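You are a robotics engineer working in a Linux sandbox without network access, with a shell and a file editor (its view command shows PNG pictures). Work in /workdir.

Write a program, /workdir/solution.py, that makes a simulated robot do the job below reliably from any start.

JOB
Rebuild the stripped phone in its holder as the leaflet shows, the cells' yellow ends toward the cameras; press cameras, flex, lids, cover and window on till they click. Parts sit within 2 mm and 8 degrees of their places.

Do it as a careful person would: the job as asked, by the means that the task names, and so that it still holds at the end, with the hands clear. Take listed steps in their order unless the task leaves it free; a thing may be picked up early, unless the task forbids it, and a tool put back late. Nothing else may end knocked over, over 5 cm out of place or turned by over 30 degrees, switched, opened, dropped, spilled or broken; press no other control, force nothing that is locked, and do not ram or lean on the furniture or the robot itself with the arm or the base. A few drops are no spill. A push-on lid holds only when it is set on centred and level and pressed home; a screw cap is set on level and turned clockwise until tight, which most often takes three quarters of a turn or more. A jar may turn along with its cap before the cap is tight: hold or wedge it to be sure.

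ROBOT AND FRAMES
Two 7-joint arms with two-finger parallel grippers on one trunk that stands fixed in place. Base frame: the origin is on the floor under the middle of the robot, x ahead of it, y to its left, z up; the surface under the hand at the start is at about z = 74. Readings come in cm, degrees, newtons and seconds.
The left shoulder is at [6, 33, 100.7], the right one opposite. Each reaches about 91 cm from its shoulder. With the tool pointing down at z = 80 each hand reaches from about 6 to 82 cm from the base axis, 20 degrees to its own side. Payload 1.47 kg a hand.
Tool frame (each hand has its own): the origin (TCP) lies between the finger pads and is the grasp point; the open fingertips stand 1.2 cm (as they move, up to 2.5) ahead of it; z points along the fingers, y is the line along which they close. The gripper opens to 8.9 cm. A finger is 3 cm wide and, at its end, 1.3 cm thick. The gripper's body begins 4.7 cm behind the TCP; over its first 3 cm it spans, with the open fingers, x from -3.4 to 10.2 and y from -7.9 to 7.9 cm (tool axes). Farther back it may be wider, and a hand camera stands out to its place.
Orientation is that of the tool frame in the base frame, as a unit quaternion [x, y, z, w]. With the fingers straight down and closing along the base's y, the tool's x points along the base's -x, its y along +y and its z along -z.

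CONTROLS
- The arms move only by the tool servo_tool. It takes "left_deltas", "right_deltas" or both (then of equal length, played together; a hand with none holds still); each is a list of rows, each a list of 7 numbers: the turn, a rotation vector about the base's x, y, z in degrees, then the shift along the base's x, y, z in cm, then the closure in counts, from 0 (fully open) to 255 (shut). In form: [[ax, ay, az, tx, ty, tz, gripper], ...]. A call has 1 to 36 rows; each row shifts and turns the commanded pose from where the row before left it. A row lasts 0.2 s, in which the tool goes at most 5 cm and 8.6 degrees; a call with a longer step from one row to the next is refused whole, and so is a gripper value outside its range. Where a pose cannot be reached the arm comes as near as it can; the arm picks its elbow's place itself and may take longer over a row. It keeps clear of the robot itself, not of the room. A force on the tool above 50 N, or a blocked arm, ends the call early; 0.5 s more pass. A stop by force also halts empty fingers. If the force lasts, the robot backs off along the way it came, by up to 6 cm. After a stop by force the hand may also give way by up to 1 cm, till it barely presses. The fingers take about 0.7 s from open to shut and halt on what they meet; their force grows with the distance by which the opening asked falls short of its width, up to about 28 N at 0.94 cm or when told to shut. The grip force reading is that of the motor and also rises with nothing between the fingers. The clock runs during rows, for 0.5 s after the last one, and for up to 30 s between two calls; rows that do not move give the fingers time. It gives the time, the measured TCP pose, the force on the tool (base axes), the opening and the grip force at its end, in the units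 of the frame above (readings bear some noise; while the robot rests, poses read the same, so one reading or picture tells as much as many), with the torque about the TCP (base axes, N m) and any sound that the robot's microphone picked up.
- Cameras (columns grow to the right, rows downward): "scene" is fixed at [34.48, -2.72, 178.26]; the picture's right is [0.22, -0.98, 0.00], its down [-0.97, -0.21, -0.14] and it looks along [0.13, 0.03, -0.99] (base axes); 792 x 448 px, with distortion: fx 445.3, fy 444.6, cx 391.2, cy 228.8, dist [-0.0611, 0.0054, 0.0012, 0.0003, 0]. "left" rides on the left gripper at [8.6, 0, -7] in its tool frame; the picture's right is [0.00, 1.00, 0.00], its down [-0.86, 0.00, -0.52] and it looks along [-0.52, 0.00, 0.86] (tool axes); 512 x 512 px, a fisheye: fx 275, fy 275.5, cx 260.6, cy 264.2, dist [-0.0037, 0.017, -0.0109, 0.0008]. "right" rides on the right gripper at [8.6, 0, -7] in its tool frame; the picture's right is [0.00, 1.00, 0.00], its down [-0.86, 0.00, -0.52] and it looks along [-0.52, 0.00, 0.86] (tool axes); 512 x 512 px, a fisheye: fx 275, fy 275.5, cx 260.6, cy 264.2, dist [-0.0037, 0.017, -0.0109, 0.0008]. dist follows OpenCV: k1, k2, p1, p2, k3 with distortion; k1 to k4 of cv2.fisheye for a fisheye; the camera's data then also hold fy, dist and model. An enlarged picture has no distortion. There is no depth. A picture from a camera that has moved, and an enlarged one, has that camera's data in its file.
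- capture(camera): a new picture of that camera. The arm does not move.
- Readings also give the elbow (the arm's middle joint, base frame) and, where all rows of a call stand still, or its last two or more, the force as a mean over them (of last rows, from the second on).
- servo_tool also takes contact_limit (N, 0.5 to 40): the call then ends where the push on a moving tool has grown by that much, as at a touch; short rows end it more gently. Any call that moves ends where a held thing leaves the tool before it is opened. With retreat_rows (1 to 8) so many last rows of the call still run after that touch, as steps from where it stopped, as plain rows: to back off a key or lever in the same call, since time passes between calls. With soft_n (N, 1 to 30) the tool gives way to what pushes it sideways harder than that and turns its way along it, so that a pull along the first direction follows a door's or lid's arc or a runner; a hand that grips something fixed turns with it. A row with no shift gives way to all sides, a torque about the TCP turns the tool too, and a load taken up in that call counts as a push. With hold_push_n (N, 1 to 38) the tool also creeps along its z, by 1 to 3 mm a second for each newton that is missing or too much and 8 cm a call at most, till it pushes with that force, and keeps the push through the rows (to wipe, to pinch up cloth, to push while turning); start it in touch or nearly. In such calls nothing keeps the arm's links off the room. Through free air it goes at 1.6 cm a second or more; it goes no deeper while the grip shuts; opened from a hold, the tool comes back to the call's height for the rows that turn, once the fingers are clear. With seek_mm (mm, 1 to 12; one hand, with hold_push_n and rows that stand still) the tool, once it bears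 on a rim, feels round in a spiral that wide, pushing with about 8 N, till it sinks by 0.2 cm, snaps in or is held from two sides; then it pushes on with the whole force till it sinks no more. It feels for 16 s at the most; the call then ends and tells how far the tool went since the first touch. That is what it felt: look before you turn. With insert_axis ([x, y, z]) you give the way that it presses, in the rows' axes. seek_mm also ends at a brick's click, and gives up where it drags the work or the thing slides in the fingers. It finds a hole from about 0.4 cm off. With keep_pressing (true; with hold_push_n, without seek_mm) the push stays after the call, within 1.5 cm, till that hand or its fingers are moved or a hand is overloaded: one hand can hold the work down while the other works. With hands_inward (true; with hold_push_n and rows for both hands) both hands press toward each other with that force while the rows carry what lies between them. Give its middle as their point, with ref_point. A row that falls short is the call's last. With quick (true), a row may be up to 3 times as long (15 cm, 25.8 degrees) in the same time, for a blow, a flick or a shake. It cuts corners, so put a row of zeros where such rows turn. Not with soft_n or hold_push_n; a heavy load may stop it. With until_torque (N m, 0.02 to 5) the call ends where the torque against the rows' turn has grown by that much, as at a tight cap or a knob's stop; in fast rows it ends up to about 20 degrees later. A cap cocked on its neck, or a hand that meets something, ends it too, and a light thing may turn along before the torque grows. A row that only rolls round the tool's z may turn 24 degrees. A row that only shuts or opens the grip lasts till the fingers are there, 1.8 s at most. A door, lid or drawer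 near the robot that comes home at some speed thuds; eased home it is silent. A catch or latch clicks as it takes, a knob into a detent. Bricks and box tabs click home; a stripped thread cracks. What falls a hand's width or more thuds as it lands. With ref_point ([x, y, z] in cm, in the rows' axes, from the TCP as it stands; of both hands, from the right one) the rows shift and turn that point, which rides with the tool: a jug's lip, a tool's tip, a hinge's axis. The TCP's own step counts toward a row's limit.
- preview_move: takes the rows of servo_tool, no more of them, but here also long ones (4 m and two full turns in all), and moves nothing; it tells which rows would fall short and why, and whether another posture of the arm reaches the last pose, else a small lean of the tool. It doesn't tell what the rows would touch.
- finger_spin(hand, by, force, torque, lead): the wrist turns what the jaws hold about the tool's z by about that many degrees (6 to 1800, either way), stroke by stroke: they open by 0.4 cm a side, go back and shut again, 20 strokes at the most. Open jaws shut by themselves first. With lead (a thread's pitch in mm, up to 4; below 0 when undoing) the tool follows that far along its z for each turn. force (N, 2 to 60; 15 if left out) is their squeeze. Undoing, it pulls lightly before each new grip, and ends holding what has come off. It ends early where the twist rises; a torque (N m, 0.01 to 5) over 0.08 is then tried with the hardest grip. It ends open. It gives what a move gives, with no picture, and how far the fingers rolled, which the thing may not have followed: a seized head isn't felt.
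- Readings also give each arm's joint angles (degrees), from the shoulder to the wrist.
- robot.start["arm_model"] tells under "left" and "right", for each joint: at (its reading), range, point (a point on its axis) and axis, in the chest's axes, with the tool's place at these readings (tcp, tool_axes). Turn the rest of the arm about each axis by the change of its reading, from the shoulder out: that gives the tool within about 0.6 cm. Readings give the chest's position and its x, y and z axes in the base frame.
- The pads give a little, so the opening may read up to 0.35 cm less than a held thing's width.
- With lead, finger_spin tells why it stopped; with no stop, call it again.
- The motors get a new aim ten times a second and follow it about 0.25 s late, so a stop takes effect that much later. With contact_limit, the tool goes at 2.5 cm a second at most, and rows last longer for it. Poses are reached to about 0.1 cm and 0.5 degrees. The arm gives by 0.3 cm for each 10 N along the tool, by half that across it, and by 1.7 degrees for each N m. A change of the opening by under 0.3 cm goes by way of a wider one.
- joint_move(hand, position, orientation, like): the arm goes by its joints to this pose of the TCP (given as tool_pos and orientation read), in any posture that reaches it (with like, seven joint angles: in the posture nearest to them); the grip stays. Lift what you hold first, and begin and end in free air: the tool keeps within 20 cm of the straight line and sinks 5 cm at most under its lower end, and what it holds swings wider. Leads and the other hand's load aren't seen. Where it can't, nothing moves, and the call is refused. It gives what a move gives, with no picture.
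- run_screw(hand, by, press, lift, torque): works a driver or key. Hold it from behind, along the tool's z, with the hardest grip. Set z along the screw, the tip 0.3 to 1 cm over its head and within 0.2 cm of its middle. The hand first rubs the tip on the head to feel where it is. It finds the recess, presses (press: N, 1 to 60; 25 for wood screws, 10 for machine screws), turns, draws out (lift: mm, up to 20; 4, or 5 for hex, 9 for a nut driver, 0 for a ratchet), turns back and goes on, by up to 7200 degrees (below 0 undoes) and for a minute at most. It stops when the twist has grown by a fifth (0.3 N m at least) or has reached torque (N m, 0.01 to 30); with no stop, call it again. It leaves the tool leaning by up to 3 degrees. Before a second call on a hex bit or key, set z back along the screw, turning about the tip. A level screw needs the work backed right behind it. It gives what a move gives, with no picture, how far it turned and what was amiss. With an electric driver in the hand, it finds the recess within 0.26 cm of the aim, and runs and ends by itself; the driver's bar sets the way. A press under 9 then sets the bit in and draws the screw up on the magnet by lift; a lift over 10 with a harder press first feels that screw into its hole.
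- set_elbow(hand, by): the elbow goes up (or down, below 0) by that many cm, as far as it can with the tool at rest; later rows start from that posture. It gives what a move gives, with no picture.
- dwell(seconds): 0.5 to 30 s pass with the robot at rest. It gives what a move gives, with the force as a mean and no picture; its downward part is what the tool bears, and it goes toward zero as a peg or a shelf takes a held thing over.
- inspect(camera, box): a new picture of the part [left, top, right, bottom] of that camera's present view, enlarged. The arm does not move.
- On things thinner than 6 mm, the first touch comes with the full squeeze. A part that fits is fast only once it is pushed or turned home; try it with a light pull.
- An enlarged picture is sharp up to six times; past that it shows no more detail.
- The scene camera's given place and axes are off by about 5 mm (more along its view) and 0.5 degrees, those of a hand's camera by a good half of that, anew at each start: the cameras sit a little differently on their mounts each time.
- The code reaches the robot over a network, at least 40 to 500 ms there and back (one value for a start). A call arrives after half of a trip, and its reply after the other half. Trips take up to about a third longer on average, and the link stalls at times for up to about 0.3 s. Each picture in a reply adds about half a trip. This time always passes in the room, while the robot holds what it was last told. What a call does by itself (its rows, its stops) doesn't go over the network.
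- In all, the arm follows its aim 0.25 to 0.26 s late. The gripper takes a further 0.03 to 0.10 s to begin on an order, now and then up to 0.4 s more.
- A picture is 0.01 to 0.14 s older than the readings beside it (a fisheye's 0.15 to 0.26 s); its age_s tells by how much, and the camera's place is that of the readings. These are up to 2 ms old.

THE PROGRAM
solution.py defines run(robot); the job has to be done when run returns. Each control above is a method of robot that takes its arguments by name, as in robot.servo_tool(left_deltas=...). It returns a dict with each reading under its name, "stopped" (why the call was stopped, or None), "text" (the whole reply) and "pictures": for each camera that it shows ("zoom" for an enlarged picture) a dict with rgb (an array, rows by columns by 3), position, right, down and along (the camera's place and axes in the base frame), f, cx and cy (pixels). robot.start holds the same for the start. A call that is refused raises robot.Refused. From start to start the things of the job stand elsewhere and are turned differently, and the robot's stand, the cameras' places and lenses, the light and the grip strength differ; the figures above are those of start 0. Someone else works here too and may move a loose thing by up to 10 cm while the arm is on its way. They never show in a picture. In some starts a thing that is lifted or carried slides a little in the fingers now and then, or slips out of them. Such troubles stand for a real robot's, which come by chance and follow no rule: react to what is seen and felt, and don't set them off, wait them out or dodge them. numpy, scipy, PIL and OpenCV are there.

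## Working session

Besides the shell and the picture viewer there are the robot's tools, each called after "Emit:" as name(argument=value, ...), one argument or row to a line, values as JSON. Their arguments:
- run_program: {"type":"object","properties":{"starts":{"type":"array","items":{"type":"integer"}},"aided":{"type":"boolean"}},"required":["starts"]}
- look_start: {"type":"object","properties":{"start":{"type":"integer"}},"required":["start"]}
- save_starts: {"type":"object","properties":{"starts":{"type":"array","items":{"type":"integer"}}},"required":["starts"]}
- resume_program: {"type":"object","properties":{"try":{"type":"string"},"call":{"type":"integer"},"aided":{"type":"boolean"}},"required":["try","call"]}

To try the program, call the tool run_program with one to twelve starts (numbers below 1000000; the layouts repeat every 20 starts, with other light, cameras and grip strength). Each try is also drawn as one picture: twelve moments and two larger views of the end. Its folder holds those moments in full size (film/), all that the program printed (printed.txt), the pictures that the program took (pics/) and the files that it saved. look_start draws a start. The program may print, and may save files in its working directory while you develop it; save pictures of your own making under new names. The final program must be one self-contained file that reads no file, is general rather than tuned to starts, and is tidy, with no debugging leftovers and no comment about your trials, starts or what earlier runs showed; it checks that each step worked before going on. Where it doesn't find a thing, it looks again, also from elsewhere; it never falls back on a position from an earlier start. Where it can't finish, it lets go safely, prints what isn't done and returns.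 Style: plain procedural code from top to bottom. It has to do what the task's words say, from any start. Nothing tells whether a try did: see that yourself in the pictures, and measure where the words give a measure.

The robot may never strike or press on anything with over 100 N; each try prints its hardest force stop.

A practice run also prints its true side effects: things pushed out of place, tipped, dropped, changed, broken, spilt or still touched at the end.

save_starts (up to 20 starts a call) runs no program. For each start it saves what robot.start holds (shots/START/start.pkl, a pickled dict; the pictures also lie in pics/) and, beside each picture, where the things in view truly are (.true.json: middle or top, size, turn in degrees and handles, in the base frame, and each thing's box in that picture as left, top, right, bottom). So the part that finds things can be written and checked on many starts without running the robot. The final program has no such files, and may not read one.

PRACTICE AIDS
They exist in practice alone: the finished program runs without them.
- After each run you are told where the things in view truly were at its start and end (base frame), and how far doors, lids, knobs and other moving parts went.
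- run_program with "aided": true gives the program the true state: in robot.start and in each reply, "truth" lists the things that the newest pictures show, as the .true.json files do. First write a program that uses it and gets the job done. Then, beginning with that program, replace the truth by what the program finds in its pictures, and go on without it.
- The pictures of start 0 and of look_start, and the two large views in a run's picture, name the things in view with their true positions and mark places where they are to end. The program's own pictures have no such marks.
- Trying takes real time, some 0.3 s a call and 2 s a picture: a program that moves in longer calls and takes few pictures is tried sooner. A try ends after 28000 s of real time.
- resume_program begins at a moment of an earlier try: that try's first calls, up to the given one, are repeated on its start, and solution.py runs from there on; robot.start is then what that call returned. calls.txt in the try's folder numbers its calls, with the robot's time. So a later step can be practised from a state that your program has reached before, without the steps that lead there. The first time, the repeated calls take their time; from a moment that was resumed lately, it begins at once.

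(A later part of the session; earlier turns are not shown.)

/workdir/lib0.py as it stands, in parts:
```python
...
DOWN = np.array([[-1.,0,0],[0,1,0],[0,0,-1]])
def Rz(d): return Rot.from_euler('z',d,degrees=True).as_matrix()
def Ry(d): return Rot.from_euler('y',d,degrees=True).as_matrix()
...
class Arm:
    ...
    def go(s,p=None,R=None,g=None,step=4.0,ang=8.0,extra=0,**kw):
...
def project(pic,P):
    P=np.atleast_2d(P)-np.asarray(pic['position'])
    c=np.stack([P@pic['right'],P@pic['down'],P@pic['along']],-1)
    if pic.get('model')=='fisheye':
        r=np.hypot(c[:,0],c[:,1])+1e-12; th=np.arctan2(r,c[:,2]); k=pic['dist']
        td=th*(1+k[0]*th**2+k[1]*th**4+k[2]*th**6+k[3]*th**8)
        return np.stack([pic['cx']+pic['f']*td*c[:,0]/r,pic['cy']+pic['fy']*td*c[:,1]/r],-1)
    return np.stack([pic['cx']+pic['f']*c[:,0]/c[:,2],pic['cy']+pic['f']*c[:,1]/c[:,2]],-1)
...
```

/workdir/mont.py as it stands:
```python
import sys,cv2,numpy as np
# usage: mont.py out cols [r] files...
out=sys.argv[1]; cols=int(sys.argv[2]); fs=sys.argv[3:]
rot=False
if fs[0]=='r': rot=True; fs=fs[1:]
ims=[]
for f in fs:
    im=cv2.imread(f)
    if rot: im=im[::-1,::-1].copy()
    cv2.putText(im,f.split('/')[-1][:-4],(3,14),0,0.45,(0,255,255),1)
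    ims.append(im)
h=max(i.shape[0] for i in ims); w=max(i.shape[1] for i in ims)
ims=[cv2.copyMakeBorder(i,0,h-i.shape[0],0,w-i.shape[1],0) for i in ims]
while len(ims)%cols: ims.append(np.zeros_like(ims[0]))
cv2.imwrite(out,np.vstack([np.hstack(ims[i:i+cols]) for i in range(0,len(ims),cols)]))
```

```bash
cd /workdir; grep -v STOP runs/007_start0/printed.txt | head -85; P=runs/007_start0/pics; python3 mont.py tmp/m.png 3 r $(ls $P/*left.png | tail -1) $P/*zoom.png
```

```text
move t 2.0 err [-0.17 -0.11  0.08] [-0.115  0.115  0.   ] w 8.89 ff 0.1 F [0.1, -0.6, -0.7] None
dwell t 3.2 err [-0.05 -0.09  0.15] [0. 0. 0.] w 8.89 ff 0.1 F [0.4, -0.3, 0.5] [0.15, 0.02, 0.07]
dwell t 4.4 err [-0.05 -0.09  0.14] [0. 0. 0.] w 8.89 ff 0.0 F [0.5, 0.9, 0.1] [-0.14, 0.31, -0.23]
dwell t 5.6 err [-0.05 -0.09  0.14] [0. 0. 0.] w 8.89 ff 0.0 F [0.0, -0.1, 0.1] [-0.06, -0.1, -0.13]
dwell t 6.8 err [-0.05 -0.08  0.14] [0. 0. 0.] w 8.89 ff 0.0 F [-0.1, -0.4, 0.0] [0.05, 0.41, -0.09]
zero row t 7.7 err [-0.05 -0.08  0.14] [0. 0. 0.] w 8.89 ff 0.0 F [0.2, -0.3, 0.0] [-0.05, -0.2, -0.05]
zero row t 8.6 err [-0.05 -0.09  0.14] [0. 0. 0.] w 8.89 ff 0.0 F [0.4, 0.8, 0.0] [0.04, 0.0, -0.22]
zero row t 9.5 err [-0.05 -0.09  0.14] [0. 0. 0.] w 8.89 ff 0.1 F [0.6, 0.3, 0.5] [0.08, 0.06, 0.0]
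x+.05 t 10.4 err [-0.1  -0.09  0.14] [0. 0. 0.] w 8.89 ff 0.1 F [-0.9, 0.4, -0.1] None
x+.05 t 11.3 err [-0.15  0.    0.14] [0. 0. 0.] w 8.89 ff 0.0 F [-0.8, 0.0, 0.2] None
x+.05 t 12.2 err [-0.06  0.01  0.07] [0. 0. 0.] w 8.89 ff 0.0 F [-0.1, 1.0, -0.6] None
x+.05 t 13.1 err [-0.08 -0.07  0.16] [0. 0. 0.] w 8.89 ff 0.1 F [-0.1, -0.6, 0.5] None
x+.05 t 14.0 err [-0.13 -0.07  0.16] [0. 0. 0.] w 8.89 ff 0.0 F [-0.9, 0.7, 1.2] None
x-.05 t 14.9 err [-0.09 -0.01 -0.14] [0. 0. 0.] w 8.89 ff 0.1 F [-0.1, 0.0, -0.7] None
x-.05 t 15.8 err [-0.04 -0.01 -0.13] [0. 0. 0.] w 8.89 ff 0.1 F [-0.4, -0.5, 0.1] None
x-.05 t 16.7 err [ 0.01 -0.01 -0.13] [0. 0. 0.] w 8.89 ff 0.1 F [-0.4, -0.4, 0.5] None
x-.05 t 17.6 err [-0.01 -0.15 -0.04] [0. 0. 0.] w 8.89 ff 0.1 F [-0.3, -0.2, -1.1] None
x-.05 t 18.5 err [-0.02 -0.18 -0.09] [0. 0. 0.] w 8.89 ff 0.1 F [0.5, 0.5, -0.6] None
y+.05 t 19.4 err [-0.09  0.   -0.01] [0. 0. 0.] w 8.89 ff 0.2 F [-0.1, 0.1, 0.3] None
y+.05 t 20.4 err [-0.03 -0.14  0.02] [0. 0. 0.] w 8.89 ff 0.0 F [-0.2, 1.0, -0.4] None
y+.05 t 21.4 err [-0.03 -0.2   0.04] [0. 0. 0.] w 8.89 ff 0.2 F [-0.3, 0.0, -0.1] None
y+.05 t 22.2 err [-0.03 -0.2   0.03] [0. 0. 0.] w 8.89 ff 0.1 F [-0.1, 1.3, 0.3] None
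z-.05 t 23.1 err [-0.02 -0.21  0.08] [0. 0. 0.] w 8.89 ff 0.1 F [0.4, -0.1, -0.2] None
z-.05 t 24.0 err [-0.15 -0.18 -0.12] [0. 0. 0.] w 8.89 ff 0.2 F [0.4, -0.8, 0.3] None
z-.05 t 24.9 err [-0.15 -0.18 -0.07] [0. 0. 0.] w 8.89 ff 0.1 F [-0.2, -0.4, -0.2] None
z-.05 t 25.8 err [-0.07 -0.03 -0.15] [0. 0. 0.] w 8.89 ff 0.0 F [0.9, -0.6, -0.2] None
move t 27.1 err [-0.21 -0.08 -0.05] [0. 0. 0.] w 8.89 ff 0.0 F [0.8, -0.1, -0.1] None
dwell t 28.3 err [-0.21 -0.06 -0.01] [0. 0. 0.] w 8.89 ff 0.0 F [0.0, -0.5, -0.2] [-0.08, -0.17, 0.23]
dwell t 29.5 err [-0.21 -0.06 -0.01] [0. 0. 0.] w 8.89 ff 0.0 F [0.3, -0.5, 0.1] [-0.1, 0.03, -0.09]
g0 t 30.8 err [-0.22 -0.13 -0.26] [0. 0. 0.] w 8.89 ff 0.1 F [-1.0, -1.1, 0.9] [0.34, 0.12, -0.24]
   touch [ 47.91 -10.97  75.25] [-0.4, 0.4, -0.3] 8.89
   after [ 47.91 -10.97  75.25] [0.19, -0.28, 0.13]
t: 35.0
left_tool_pos: [54.96, 31.32, 101.41]
left_orientation: [-0.001, 1.0, 0.0, 0.0]
left_wrist_force: [0.3, -0.1, 0.8]
left_torque: [0.01, -0.03, -0.01]
left_width: 8.88
left_finger_force: 0.1
left_joint angles: [105.7, -34.3, -85.2, 104.3, -34.7, 80.9, -152.2]
left_elbow: [15.49, 47.09, 125.26]
right_tool_pos: [47.91, -10.97, 75.25]
right_orientation: [0.0, 1.0, 0.0, 0.0]
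right_wrist_force: [-0.4, 0.4, -0.3]
right_torque: [0.02, -0.01, 0.0]
right_width: 8.89
right_finger_force: 0.3
right_joint angles: [38.6, 22.8, -10.6, 127.8, 8.2, 30.0, -158.2]
right_elbow: [19.41, -23.82, 125.62]
right joints allow a turn about the tool's z of: [360.0, -60.0]
chest position: [-0.01, -0.07, 100.59]
chest axes: [[1.0, 0.0, 0.0], [0.0, 1.0, 0.0], [0.0, 0.0, 1.0]]
stopped in row 17 (right hand): the force on the tool changed by as much as was asked; the commanded pose now lies on the row's line, as far along as the tool got
g40 t 37.5 err [ 0.1  -0.12 -0.01] [0. 0. 0.] w 7.48 ff 0.1 F [-0.7, 0.4, -0.1] [-0.35, -0.09, 0.44]
   touch [ 48.03 -11.12  75.66] [-0.3, -0.5, -0.2] 7.48
   after [ 48.03 -11.13  75.66] [-0.09, -0.04, 0.12]
g80 t 43.4 err [ 0.04 -0.03  0.08] [0. 0. 0.] w 6.08 ff 0.1 F [-0.7, 0.5, 0.4] [-0.11, -0.2, 0.26]
   touch [ 47.99 -10.96  76.08] [0.0, 0.6, -0.2] 6.08
   after [ 48.   -10.96  76.08] [0.14, -0.01, 0.02]
g120 t 49.1 err [ 0.12 -0.09  0.03] [0. 0. 0.] w 4.66 ff 0.2 F [0.1, 0.1, 0.2] [-0.32, -0.15, 0.25]
   touch [ 47.99 -11.05  76.24] [-0.7, -0.5, 1.0] 4.66
   after [ 47.99 -11.05  76.24] [-0.03, -0.21, -0.04]
g160 t 54.2 err [ 0.1  -0.05  0.13] [0. 0. 0.] w 3.25 ff 0.0 F [0.0, 0.8, 0.4] [-0.25, -0.08, 0.32]
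   touch [ 48.14 -10.92  76.52] [-0.1, 0.2, 0.0] 3.25
   after [ 48.14 -10.91  76.52] [-0.09, 0.18, 0.03]
g180 t 59.4 err [-0.21  0.   -0.03] [0. 0. 0.] w 2.6 ff 0.1 F [0.5, 0.6, 0.6] [0.34, -0.19, -0.25]
   touch [ 47.76 -11.05  76.44] [-0.2, -0.2, 0.0] 2.6
   after [ 47.77 -11.05  76.44] [-0.26, -0.14, 0.12]
g200 t 64.4 err [-0.09 -0.14  0.11] [0. 0. 0.] w 1.86 ff 0.0 F [0.7, 0.1, 0.9] [-0.22, -0.02, 0.18]
   touch [ 48.1  -11.05  76.57] [-0.8, -0.5, -0.4] 1.86
   after [ 48.19 -11.02  76.52] [0.15, 0.11, 0.05]
g220 t 69.2 err [ 0.04 -0.03 -0.13] [0. 0. 0.] w 1.15 ff 0.0 F [0.1, -0.7, 0.5] [0.06, 0.01, 0.12]
   touch [ 47.98 -10.91  76.54] [-1.1, 0.6, 0.8] 1.15
   after [ 47.98 -10.91  76.54] [-0.01, -0.06, 0.03]
g240 t 74.0 err [ 0.03 -0.11  0.06] [0. 0. 0.] w 0.55 ff 0.0 F [-0.8, 0.8, -0.9] [-0.34, -0.08, 0.3]
   touch [ 47.99 -11.01  76.57] [0.1, -0.1, 0.5] 0.55
   after [ 48.01 -11.01  76.58] [0.1, -0.22, 0.05]
g255 t 78.8 err [-0.04 -0.04 -0.18] [0. 0. 0.] w 0.0 ff 22.9 F [-0.2, -0.2, -0.9] [-0.17, 0.2, 0.12]
   touch [ 48.01 -11.01  76.45] [-0.7, -0.1, 1.1] 0.0
   after [ 48.01 -11.02  76.45] [-0.04, 0.08, 0.13]
t: 86.7
left_tool_pos: [51.45, 16.34, 95.03]
left_orientation: [0.493, 0.842, -0.154, 0.156]
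left_wrist_force: [0.5, -0.2, -0.5]
left_torque: [-0.03, -0.02, -0.02]
```

View /workdir/tmp/m.png

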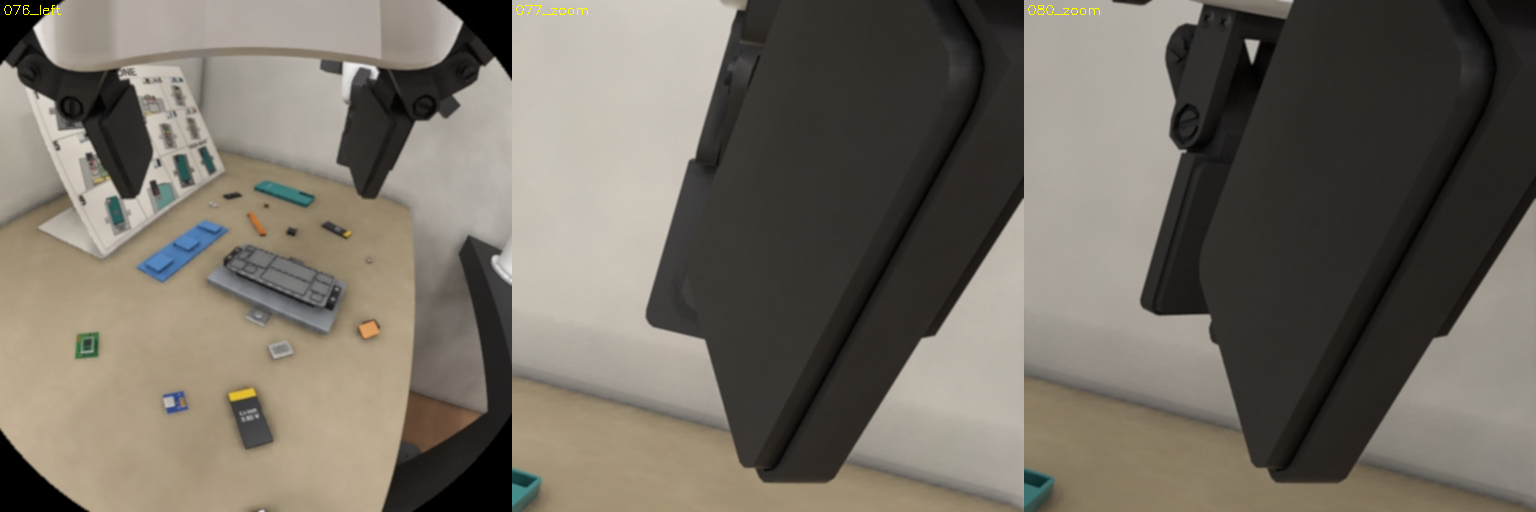

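```bash
cd /workdir; cat > ex4.py <<'EOF'
def run(robot):
    np.set_printoptions(precision=3,suppress=True,linewidth=200)
    r=robot.start
    A=Arm(robot,'right',r)
    log=[]
    def shot(tag):
        r=robot.inspect(camera='right',box=[170,70,350,250])
        log.append(dict(tag=tag,cmd=A.p.copy(),R=A.R.copy(),meas=A.r['right_tool_pos'],q=A.r['right_joint angles'],pic=r['pictures']['zoom']))
    A.go([62,0,80],DOWN); shot('move'); shot('again')
    robot.dwell(seconds=0.5); shot('dwell')
    for i in range(4): A.go(A.p+[0.05,0,0]); shot('x+.05')
    for i in range(4): A.go(A.p+[-0.05,0,0]); shot('x-.05')
    for i in range(3): A.go(A.p+[0,0.05,0]); shot('y+.05')
    for i in range(3): A.go(A.p+[0,-0.05,0]); shot('y-.05')
    for i in range(3): A.go(A.p+[0,0,-0.05]); shot('z-.05')
    for i in range(3): A.go(A.p+[0,0,0.05]); shot('z+.05')
    for d in ([8,0,0],[-8,0,0],[0,8,0],[0,-8,0],[0,0,8]):
        A.go(A.p+d); A.go(A.p-d); shot('from %s'%d); A.go(); shot('zero row')
    pickle.dump(log,open('log4.pkl','wb'))
EOF
cat lib0.py ex4.py > solution.py
```

```text
(no output)
```

Emit:
run_program(
  starts=[0],
)

```text
start 0: the program ran to its end; ended at 51 s after 70 calls; force stops 0; side effects: none; picture: runs/008_start0/film.png
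truly, at the start (base frame, cm): battery cell middle [50.4, -20.3, 74.3], turned 76.0 degrees; battery cell middle [48.6, 17.2, 74.3], turned -134.0 degrees; earpiece middle [73.3, -13.8, 74.3], turned -9.0 degrees; main board middle [66.1, 20.4, 74.3], turned 138.0 degrees; usb board middle [54.8, 19.4, 74.3], turned 140.0 degrees; loudspeaker middle [40.8, 0.5, 74.3], turned 135.0 degrees; vibration motor middle [43.1, -14.0, 74.3], turned 133.0 degrees; front camera middle [65.0, -20.2, 74.3], turned 32.0 degrees; wide camera middle [57.1, -13.8, 74.4], turned -172.0 degrees; zoom camera middle [43.9, 24.8, 74.4], turned 138.0 degrees; flex bridge middle [63.3, -12.5, 74.3], turned 46.0 degrees; copper shield lid middle [41.0, 1.7, 74.6], turned -139.0 degrees; speaker lid middle [49.4, 9.0, 74.2], turned 138.0 degrees; teal back cover middle [64.4, -28.9, 74.5], turned 87.0 degrees; camera window middle [72.6, -19.9, 74.2], turned 155.0 degrees; end guide middle [54.2, 42.5, 75.1], turned -88.0 degrees
truly, at the end (base frame, cm): battery cell middle [50.4, -20.3, 74.3], turned 76.0 degrees; battery cell middle [48.6, 17.2, 74.3], turned -134.0 degrees; earpiece middle [73.3, -13.8, 74.3], turned -9.0 degrees; main board middle [66.1, 20.4, 74.3], turned 138.0 degrees; usb board middle [54.8, 19.4, 74.3], turned 140.0 degrees; loudspeaker middle [40.8, 0.5, 74.3], turned 135.0 degrees; vibration motor middle [43.1, -14.0, 74.3], turned 133.0 degrees; front camera middle [65.0, -20.2, 74.3], turned 32.0 degrees; wide camera middle [57.1, -13.8, 74.4], turned -172.0 degrees; zoom camera middle [43.9, 24.8, 74.4], turned 138.0 degrees; flex bridge middle [63.3, -12.5, 74.3], turned 46.0 degrees; copper shield lid middle [41.0, 1.7, 74.6], turned -139.0 degrees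; speaker lid middle [49.4, 9.0, 74.2], turned 138.0 degrees; teal back cover middle [64.4, -28.9, 74.5], turned 87.0 degrees; camera window middle [72.6, -19.9, 74.2], turned 155.0 degrees; parts rest middle [68.5, 0.0, 74.5], turned -90.0 degrees
```

```bash
cd /workdir; ls runs/008_start0; cat > an4.py <<'EOF'
import pickle,numpy as np,cv2,glob
np.set_printoptions(precision=3,suppress=True,linewidth=200)
log=pickle.load(open(glob.glob('runs/008_start0/**/log4.pkl',recursive=True)[0],'rb'))
def top(pic,pos,z=75.5,s=0.02):
    xs=np.arange(51,59,s); ys=np.arange(-2.6,2.6,s)
    X,Y=np.meshgrid(xs,ys,indexing='ij'); P=np.stack([X,Y,X*0+z],-1)-pos
    p0=log[0]['pic']
    u=pic['cx']+pic['f']*(P@p0['right'])/(P@p0['along']); v=pic['cy']+pic['f']*(P@p0['down'])/(P@p0['along'])
    return cv2.remap(cv2.cvtColor(pic['rgb'],cv2.COLOR_RGB2GRAY).astype('f4'),u.astype('f4'),v.astype('f4'),cv2.INTER_LINEAR)
off=np.array([-8.6,0,7])
ref=top(log[0]['pic'],log[0]['cmd']+off)
for e in log:
    im=top(e['pic'],e['cmd']+off)
    W=np.eye(2,3,dtype='f4')
    _,W=cv2.findTransformECC(ref,im,W,cv2.MOTION_AFFINE,(3,100,1e-6),None,5)
    c=np.array([130,200,1.]); d=(W@c-c[:2])*0.02
    print(e['tag'].ljust(18),'true-cmd',-d[::-1],'scale dz %.3f'%((1/W[0,0]-1)*11.5),' meas-cmd',np.array(e['meas'])-e['cmd'],'pic',e['pic']['position']-off-e['cmd'],e['q'])
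EOF
python3 an4.py
```

```text
calls.txt
film
film.png
log4.pkl
pics
printed.txt
solution.py
move               true-cmd [-0. -0.] scale dz 0.000  meas-cmd [-0.02 -0.03  0.15] pic [0.13 0.08 0.3 ] [36.8, 46.1, -8.9, 77.9, 7.7, 56.6, -153.7]
again              true-cmd [0.004 0.002] scale dz 0.007  meas-cmd [-0.02 -0.03  0.15] pic [0.13 0.08 0.29] [36.8, 46.1, -8.9, 77.9, 7.7, 56.6, -153.7]
dwell              true-cmd [-0.004 -0.002] scale dz -0.015  meas-cmd [-0.02 -0.03  0.15] pic [0.13 0.08 0.28] [36.8, 46.1, -8.9, 77.9, 7.7, 56.6, -153.7]
x+.05              true-cmd [-0.086 -0.008] scale dz -0.125  meas-cmd [0.05 0.1  0.07] pic [ 0.    0.   -0.01] [36.8, 46.2, -8.9, 78.0, 7.7, 56.5, -153.7]
x+.05              true-cmd [-0.126 -0.003] scale dz -0.117  meas-cmd [0.   0.1  0.08] pic [-0.04  0.    0.  ] [36.8, 46.1, -8.9, 78.0, 7.7, 56.5, -153.7]
x+.05              true-cmd [-0.179 -0.003] scale dz -0.116  meas-cmd [-0.05  0.1   0.08] pic [-0.09  0.    0.  ] [36.8, 46.1, -8.9, 78.0, 7.7, 56.5, -153.7]
x+.05              true-cmd [-0.155  0.018] scale dz -0.129  meas-cmd [0.06 0.05 0.  ] pic [-0.19  0.09  0.07] [36.7, 46.4, -8.9, 77.6, 7.7, 56.6, -153.7]
x-.05              true-cmd [-0.11   0.021] scale dz -0.126  meas-cmd [0.1  0.05 0.01] pic [-0.15  0.09  0.08] [36.7, 46.3, -8.9, 77.6, 7.7, 56.6, -153.7]
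x-.05              true-cmd [-0.122  0.004] scale dz -0.160  meas-cmd [-0.02  0.07 -0.02] pic [ 0.08  0.04 -0.03] [36.8, 46.2, -8.9, 78.0, 7.7, 56.3, -153.7]
x-.05              true-cmd [-0.101 -0.027] scale dz -0.223  meas-cmd [ 0.07 -0.04  0.03] pic [ 0.14  0.04 -0.02] [36.7, 46.2, -8.9, 78.0, 7.7, 56.3, -153.7]
x-.05              true-cmd [-0.134 -0.052] scale dz -0.215  meas-cmd [ 0.02 -0.04 -0.01] pic [ 0.01  0.08 -0.03] [36.8, 46.0, -8.9, 78.4, 7.7, 56.2, -153.7]
y+.05              true-cmd [-0.128 -0.102] scale dz -0.217  meas-cmd [ 0.03 -0.09 -0.01] pic [ 0.02  0.03 -0.03] [36.8, 46.0, -8.9, 78.4, 7.7, 56.2, -153.7]
y+.05              true-cmd [-0.144 -0.031] scale dz -0.183  meas-cmd [-0.06 -0.05  0.05] pic [-0.07  0.03 -0.04] [36.9, 46.1, -8.8, 78.3, 7.6, 56.2, -153.5]
y+.05              true-cmd [-0.07  -0.071] scale dz -0.225  meas-cmd [ 0.01 -0.02 -0.12] pic [ 0.05 -0.03 -0.1 ] [36.8, 46.3, -8.8, 77.9, 7.6, 56.4, -153.6]
y-.05              true-cmd [-0.158 -0.044] scale dz -0.201  meas-cmd [-0.03  0.02 -0.08] pic [-0.1   0.04 -0.08] [36.8, 46.0, -8.8, 78.3, 7.6, 56.2, -153.5]
y-.05              true-cmd [-0.13  -0.113] scale dz -0.216  meas-cmd [-0.14 -0.13 -0.06] pic [-0.08 -0.03  0.06] [36.7, 46.0, -8.8, 78.4, 7.6, 56.2, -153.6]
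y-.05              true-cmd [-0.103 -0.056] scale dz -0.085  meas-cmd [-0.06  0.05  0.02] pic [-0.02  0.05  0.02] [36.7, 45.9, -8.8, 78.4, 7.6, 56.3, -153.6]
z-.05              true-cmd [-0.128 -0.057] scale dz -0.167  meas-cmd [-0.08 -0.1   0.04] pic [-0.06  0.05 -0.05] [36.7, 46.0, -8.8, 78.4, 7.6, 56.2, -153.6]
z-.05              true-cmd [-0.035 -0.029] scale dz -0.126  meas-cmd [-0.08  0.04  0.06] pic [ 0.02  0.06 -0.07] [36.7, 46.2, -8.8, 78.0, 7.6, 56.3, -153.6]
z-.05              true-cmd [-0.067 -0.038] scale dz -0.209  meas-cmd [-0.06 -0.03  0.05] pic [ 0.08 -0.05  0.02] [36.6, 46.3, -8.7, 78.1, 7.6, 56.2, -153.6]
z+.05              true-cmd [-0.066 -0.033] scale dz -0.242  meas-cmd [-0.05 -0.03  0.02] pic [ 0.09 -0.05 -0.02] [36.6, 46.3, -8.7, 78.1, 7.6, 56.2, -153.6]
z+.05              true-cmd [-0.073 -0.035] scale dz -0.288  meas-cmd [-0.06 -0.03 -0.04] pic [ 0.09 -0.05 -0.07] [36.6, 46.3, -8.7, 78.1, 7.6, 56.2, -153.6]
z+.05              true-cmd [-0.065 -0.047] scale dz -0.195  meas-cmd [ 0.08 -0.03 -0.08] pic [ 0.13  0.03 -0.06] [36.6, 46.1, -8.7, 78.1, 7.5, 56.3, -153.6]
from [8, 0, 0]     true-cmd [-0.167  0.051] scale dz 0.005  meas-cmd [-0.14 -0.05  0.09] pic [-0.19  0.11  0.  ] [36.9, 45.7, -8.8, 78.7, 7.6, 56.0, -153.5]
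zero row           true-cmd [-0.167  0.024] scale dz -0.062  meas-cmd [-0.09  0.01  0.06] pic [-0.16  0.12  0.02] [36.9, 45.8, -8.8, 78.5, 7.6, 56.2, -153.5]
from [-8, 0, 0]    true-cmd [-0.025 -0.046] scale dz -0.070  meas-cmd [ 0.11 -0.16  0.09] pic [ 0.21  0.12 -0.04] [36.4, 46.2, -8.4, 77.8, 7.4, 56.7, -153.6]
zero row           true-cmd [-0.045 -0.095] scale dz -0.108  meas-cmd [ 0.07 -0.2   0.08] pic [ 0.18  0.12 -0.03] [36.5, 46.0, -8.5, 78.2, 7.3, 56.3, -153.5]
from [0, 8, 0]     true-cmd [-0.185  0.24 ] scale dz 0.024  meas-cmd [-0.16  0.1   0.1 ] pic [-0.09  0.26  0.14] [36.7, 45.9, -8.4, 78.2, 7.3, 56.4, -153.2]
zero row           true-cmd [-0.252  0.1  ] scale dz 0.054  meas-cmd [-0.18  0.03  0.16] pic [-0.25  0.13  0.1 ] [36.7, 45.7, -8.5, 78.7, 7.3, 56.1, -153.3]
from [0, -8, 0]    true-cmd [-0.111 -0.065] scale dz -0.199  meas-cmd [-0.05 -0.04 -0.04] pic [ 0.01 -0.02 -0.08] [36.2, 46.0, -8.1, 78.2, 6.8, 56.3, -153.2]
zero row           true-cmd [-0.126 -0.094] scale dz -0.237  meas-cmd [-0.07 -0.05 -0.07] pic [ 0.01 -0.03 -0.06] [36.2, 45.9, -8.0, 78.5, 6.9, 56.1, -153.3]
from [0, 0, 8]     true-cmd [-0.098 -0.157] scale dz 0.003  meas-cmd [-0.03 -0.13  0.26] pic [-0.13 -0.16  0.1 ] [36.2, 45.7, -8.1, 78.6, 7.0, 56.2, -153.4]
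zero row           true-cmd [-0.138 -0.189] scale dz -0.038  meas-cmd [-0.08 -0.17  0.22] pic [-0.13 -0.14  0.15] [36.2, 45.6, -8.1, 78.8, 7.0, 56.1, -153.4]
```

```bash
cd /workdir; cat > ex5.py <<'EOF'
def run(robot):
    np.set_printoptions(precision=3,suppress=True,linewidth=200)
    r=robot.start
    A=Arm(robot,'right',r)
    L=Arm(robot,'left',r)
    L.go([40,45,101])
    log=[]
    def shot(tag,box=None):
        r=robot.inspect(camera='right',box=box) if box else robot.capture(camera='right')
        pic=r['pictures']['zoom' if box else 'right']
        log.append(dict(tag=tag,cmd=A.p.copy(),R=A.R.copy(),meas=A.r['right_tool_pos'],q=A.r['right_joint angles'],pic=pic))
        return pic
    C=np.array([53.5,0,75.3])
    yaw=0
    for y in (0,-90,-180,-270):
        while yaw>y:
            yaw-=45; A.go(A.p*[1,1,0]+[0,0,86],Rz(yaw)@DOWN)
        f=Rz(yaw)@[1,0,0]
        A.go(C+f*5+[0,0,11],Rz(yaw)@DOWN,extra=2); pic=shot('fish'); shot('wide',[130,40,390,300])
        for dx in (-4.2,4.2):
            T=C+[dx,0,0]
            A.go(T+f*1+[0,0,4.5],extra=2); pic=shot('fish')
            u=project(pic,T)[0]; shot('obl',[int(u[0]-70),int(u[1]-60),int(u[0]+70),int(u[1]+60)])
            if yaw in(0,-180):
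                A.go(T+f*8.6+[0,0,4.5],extra=2); shot('nadir',[200,60,320,170])
        print(yaw,A.r['right_joint angles'])
    # grazing side view
    A.go([53.5,0,90],Rz(-180)@DOWN); A.go([50,-10,90],Rz(-90)@DOWN); A.go([50,-10,90],Rz(0)@DOWN)
    A.go([42,0,82],Ry(-30)@DOWN,extra=2); pic=shot('fish'); u=project(pic,[48,0,75.2])[0]; shot('side',[int(u[0]-50),int(u[1]-50),int(u[0]+50),int(u[1]+50)])
    pickle.dump(log,open('log.pkl','wb'))
EOF
cat lib0.py ex5.py > solution.py
```

```text
(no output)
```

Emit:
run_program(
  starts=[0],
)

```text
start 0: the program ran to its end; ended at 61 s after 57 calls; force stops 0; side effects: none; picture: runs/009_start0/film.png
truly, at the start (base frame, cm): battery cell middle [50.4, -20.3, 74.3], turned 76.0 degrees; battery cell middle [48.6, 17.2, 74.3], turned -134.0 degrees; earpiece middle [73.3, -13.8, 74.3], turned -9.0 degrees; main board middle [66.1, 20.4, 74.3], turned 138.0 degrees; usb board middle [54.8, 19.4, 74.3], turned 140.0 degrees; loudspeaker middle [40.8, 0.5, 74.3], turned 135.0 degrees; vibration motor middle [43.1, -14.0, 74.3], turned 133.0 degrees; front camera middle [65.0, -20.2, 74.3], turned 32.0 degrees; wide camera middle [57.1, -13.8, 74.4], turned -172.0 degrees; zoom camera middle [43.9, 24.8, 74.4], turned 138.0 degrees; flex bridge middle [63.3, -12.5, 74.3], turned 46.0 degrees; copper shield lid middle [41.0, 1.7, 74.6], turned -139.0 degrees; speaker lid middle [49.4, 9.0, 74.2], turned 138.0 degrees; teal back cover middle [64.4, -28.9, 74.5], turned 87.0 degrees; camera window middle [72.6, -19.9, 74.2], turned 155.0 degrees; end guide middle [54.2, 42.5, 75.1], turned -88.0 degrees
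truly, at the end (base frame, cm): battery cell middle [50.4, -20.3, 74.3], turned 76.0 degrees; battery cell middle [48.6, 17.2, 74.3], turned -134.0 degrees; earpiece middle [73.3, -13.8, 74.3], turned -9.0 degrees; main board middle [66.1, 20.4, 74.3], turned 138.0 degrees; usb board middle [54.8, 19.4, 74.3], turned 140.0 degrees; loudspeaker middle [40.8, 0.5, 74.3], turned 135.0 degrees; vibration motor middle [43.1, -14.0, 74.3], turned 133.0 degrees; front camera middle [65.0, -20.2, 74.3], turned 32.0 degrees; wide camera middle [57.1, -13.8, 74.4], turned -172.0 degrees; zoom camera middle [43.9, 24.8, 74.4], turned 138.0 degrees; flex bridge middle [63.3, -12.5, 74.3], turned 46.0 degrees; copper shield lid middle [41.0, 1.7, 74.6], turned -139.0 degrees; speaker lid middle [49.4, 9.0, 74.2], turned 138.0 degrees; teal back cover middle [64.4, -28.9, 74.5], turned 87.0 degrees; camera window middle [72.6, -19.9, 74.2], turned 155.0 degrees; end guide middle [41.8, 42.5, 75.1], turned -87.0 degrees
0 [32.9, 55.2, -7.3, 62.1, 6.7, 63.1, -154.4]
-90 [50.5, 39.9, -23.4, 92.7, 19.1, 51.2, -70.0]
-180 [75.4, 35.2, -42.2, 109.3, 31.7, 47.7, 16.3]
-270 [70.4, 53.4, -51.4, 86.9, 45.2, 62.1, 98.5]
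```

```bash
cd /workdir; P=runs/009_start0/pics; Z=($(ls $P/*zoom.png)); echo ${#Z[@]}; python3 mont.py tmp/m.png 3 r ${Z[0]} ${Z[3]} ${Z[4]} ${Z[5]} ${Z[7]} ${Z[16]}
```

```text
17
```

View /workdir/tmp/m.png

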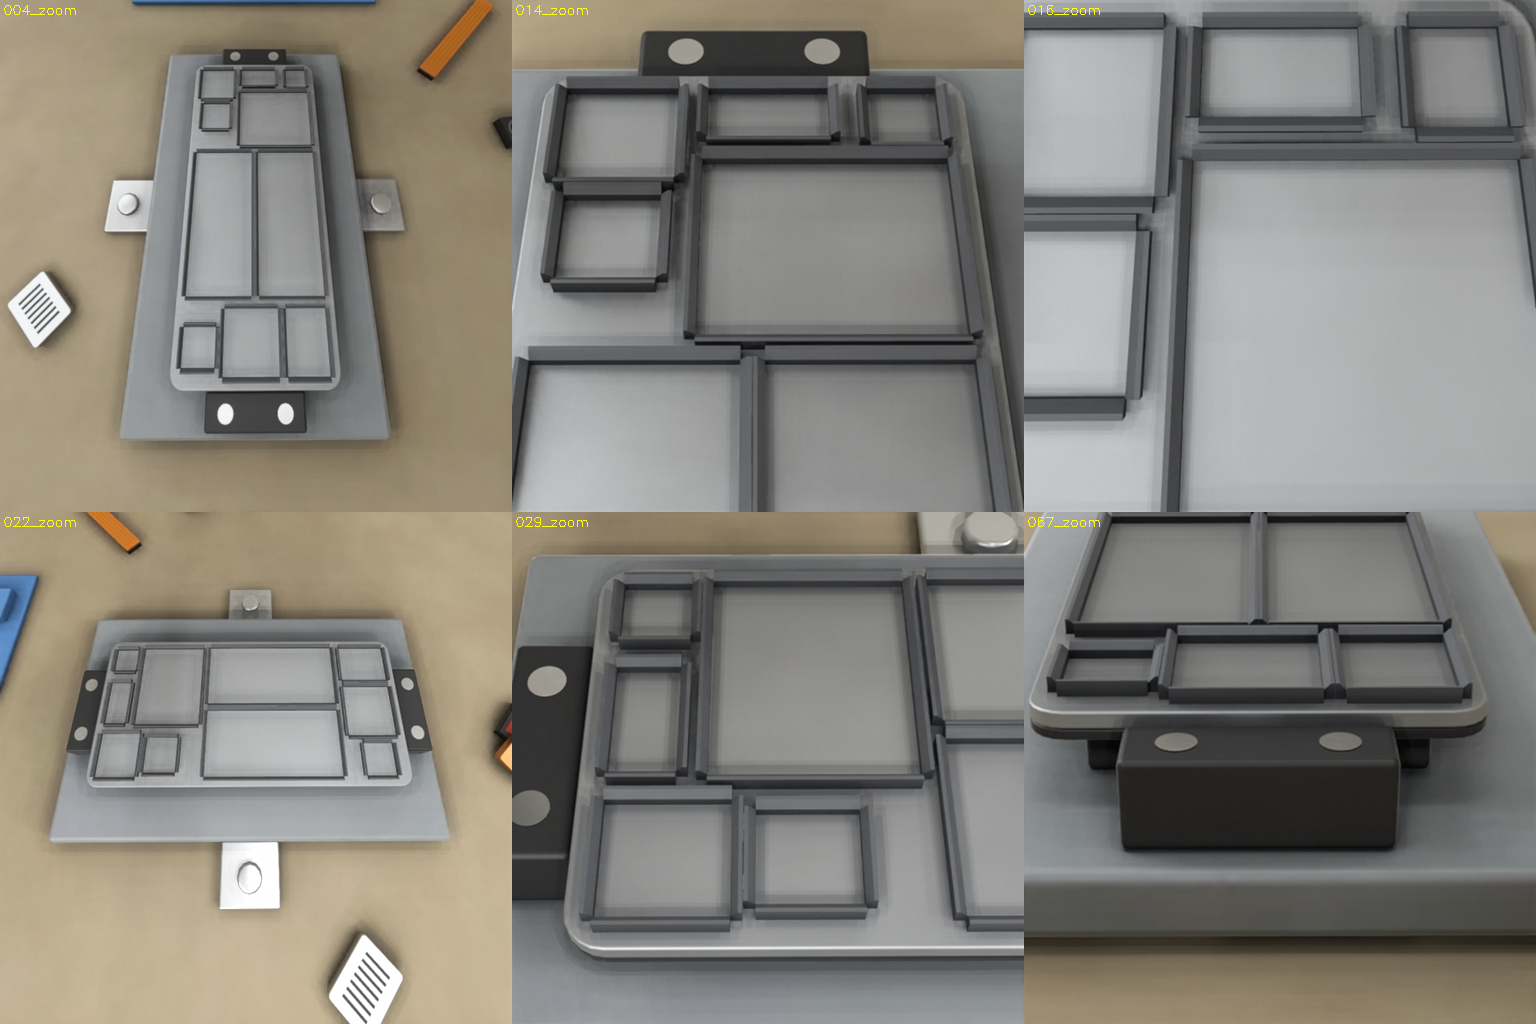

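```bash
cd /workdir; cat > an5.py <<'EOF'
import pickle,numpy as np,cv2,glob
from lib0 import *
log=pickle.load(open('runs/009_start0/log.pkl','rb'))
def top(pic,z,s=0.0125):
    xs=np.arange(62.5,44.5,-s); ys=np.arange(4.8,-4.8,-s)
    X,Y=np.meshgrid(xs,ys,indexing='ij'); P=np.stack([X,Y,X*0+z],-1)
    u=project(pic,P.reshape(-1,3)).reshape(X.shape+(2,)).astype('f4')
    return cv2.remap(pic['rgb'][...,::-1].copy(),u[...,0],u[...,1],cv2.INTER_LINEAR)
W=[e['pic'] for e in log if e['tag']=='wide']
for z in (75.6,75.8,76.0,76.2,76.4):
    t=[cv2.cvtColor(top(p,z,0.025),cv2.COLOR_BGR2GRAY).astype('f4')[120:600,80:300] for p in W]
    t=[a-cv2.GaussianBlur(a,(0,0),8) for a in t]
    print(z,np.round(cv2.phaseCorrelate(t[0],t[2])[0],1),np.round(cv2.phaseCorrelate(t[1],t[3])[0],1),np.round(cv2.phaseCorrelate(t[0],t[1])[0],1))
im=np.hstack([top(W[1],76.2),top(W[3],76.2)])
cv2.imwrite('tmp/m.png',im)
EOF
python3 an5.py
```

```text
75.6 [ 5.7 -0.9] [-6.2  6.8] [3.2 0.7]
75.8 [3.9 4.7] [-0.6  6.7] [1.4 0.2]
76.0 [5.3 0.6] [0.5 6.6] [ 0.5 -0.3]
76.2 [ 5.4 -0.2] [3.7 6.6] [-0.4 -2. ]
76.4 [ 5.8 -2. ] [7.4 6.5] [-2.9 -4.1]
```

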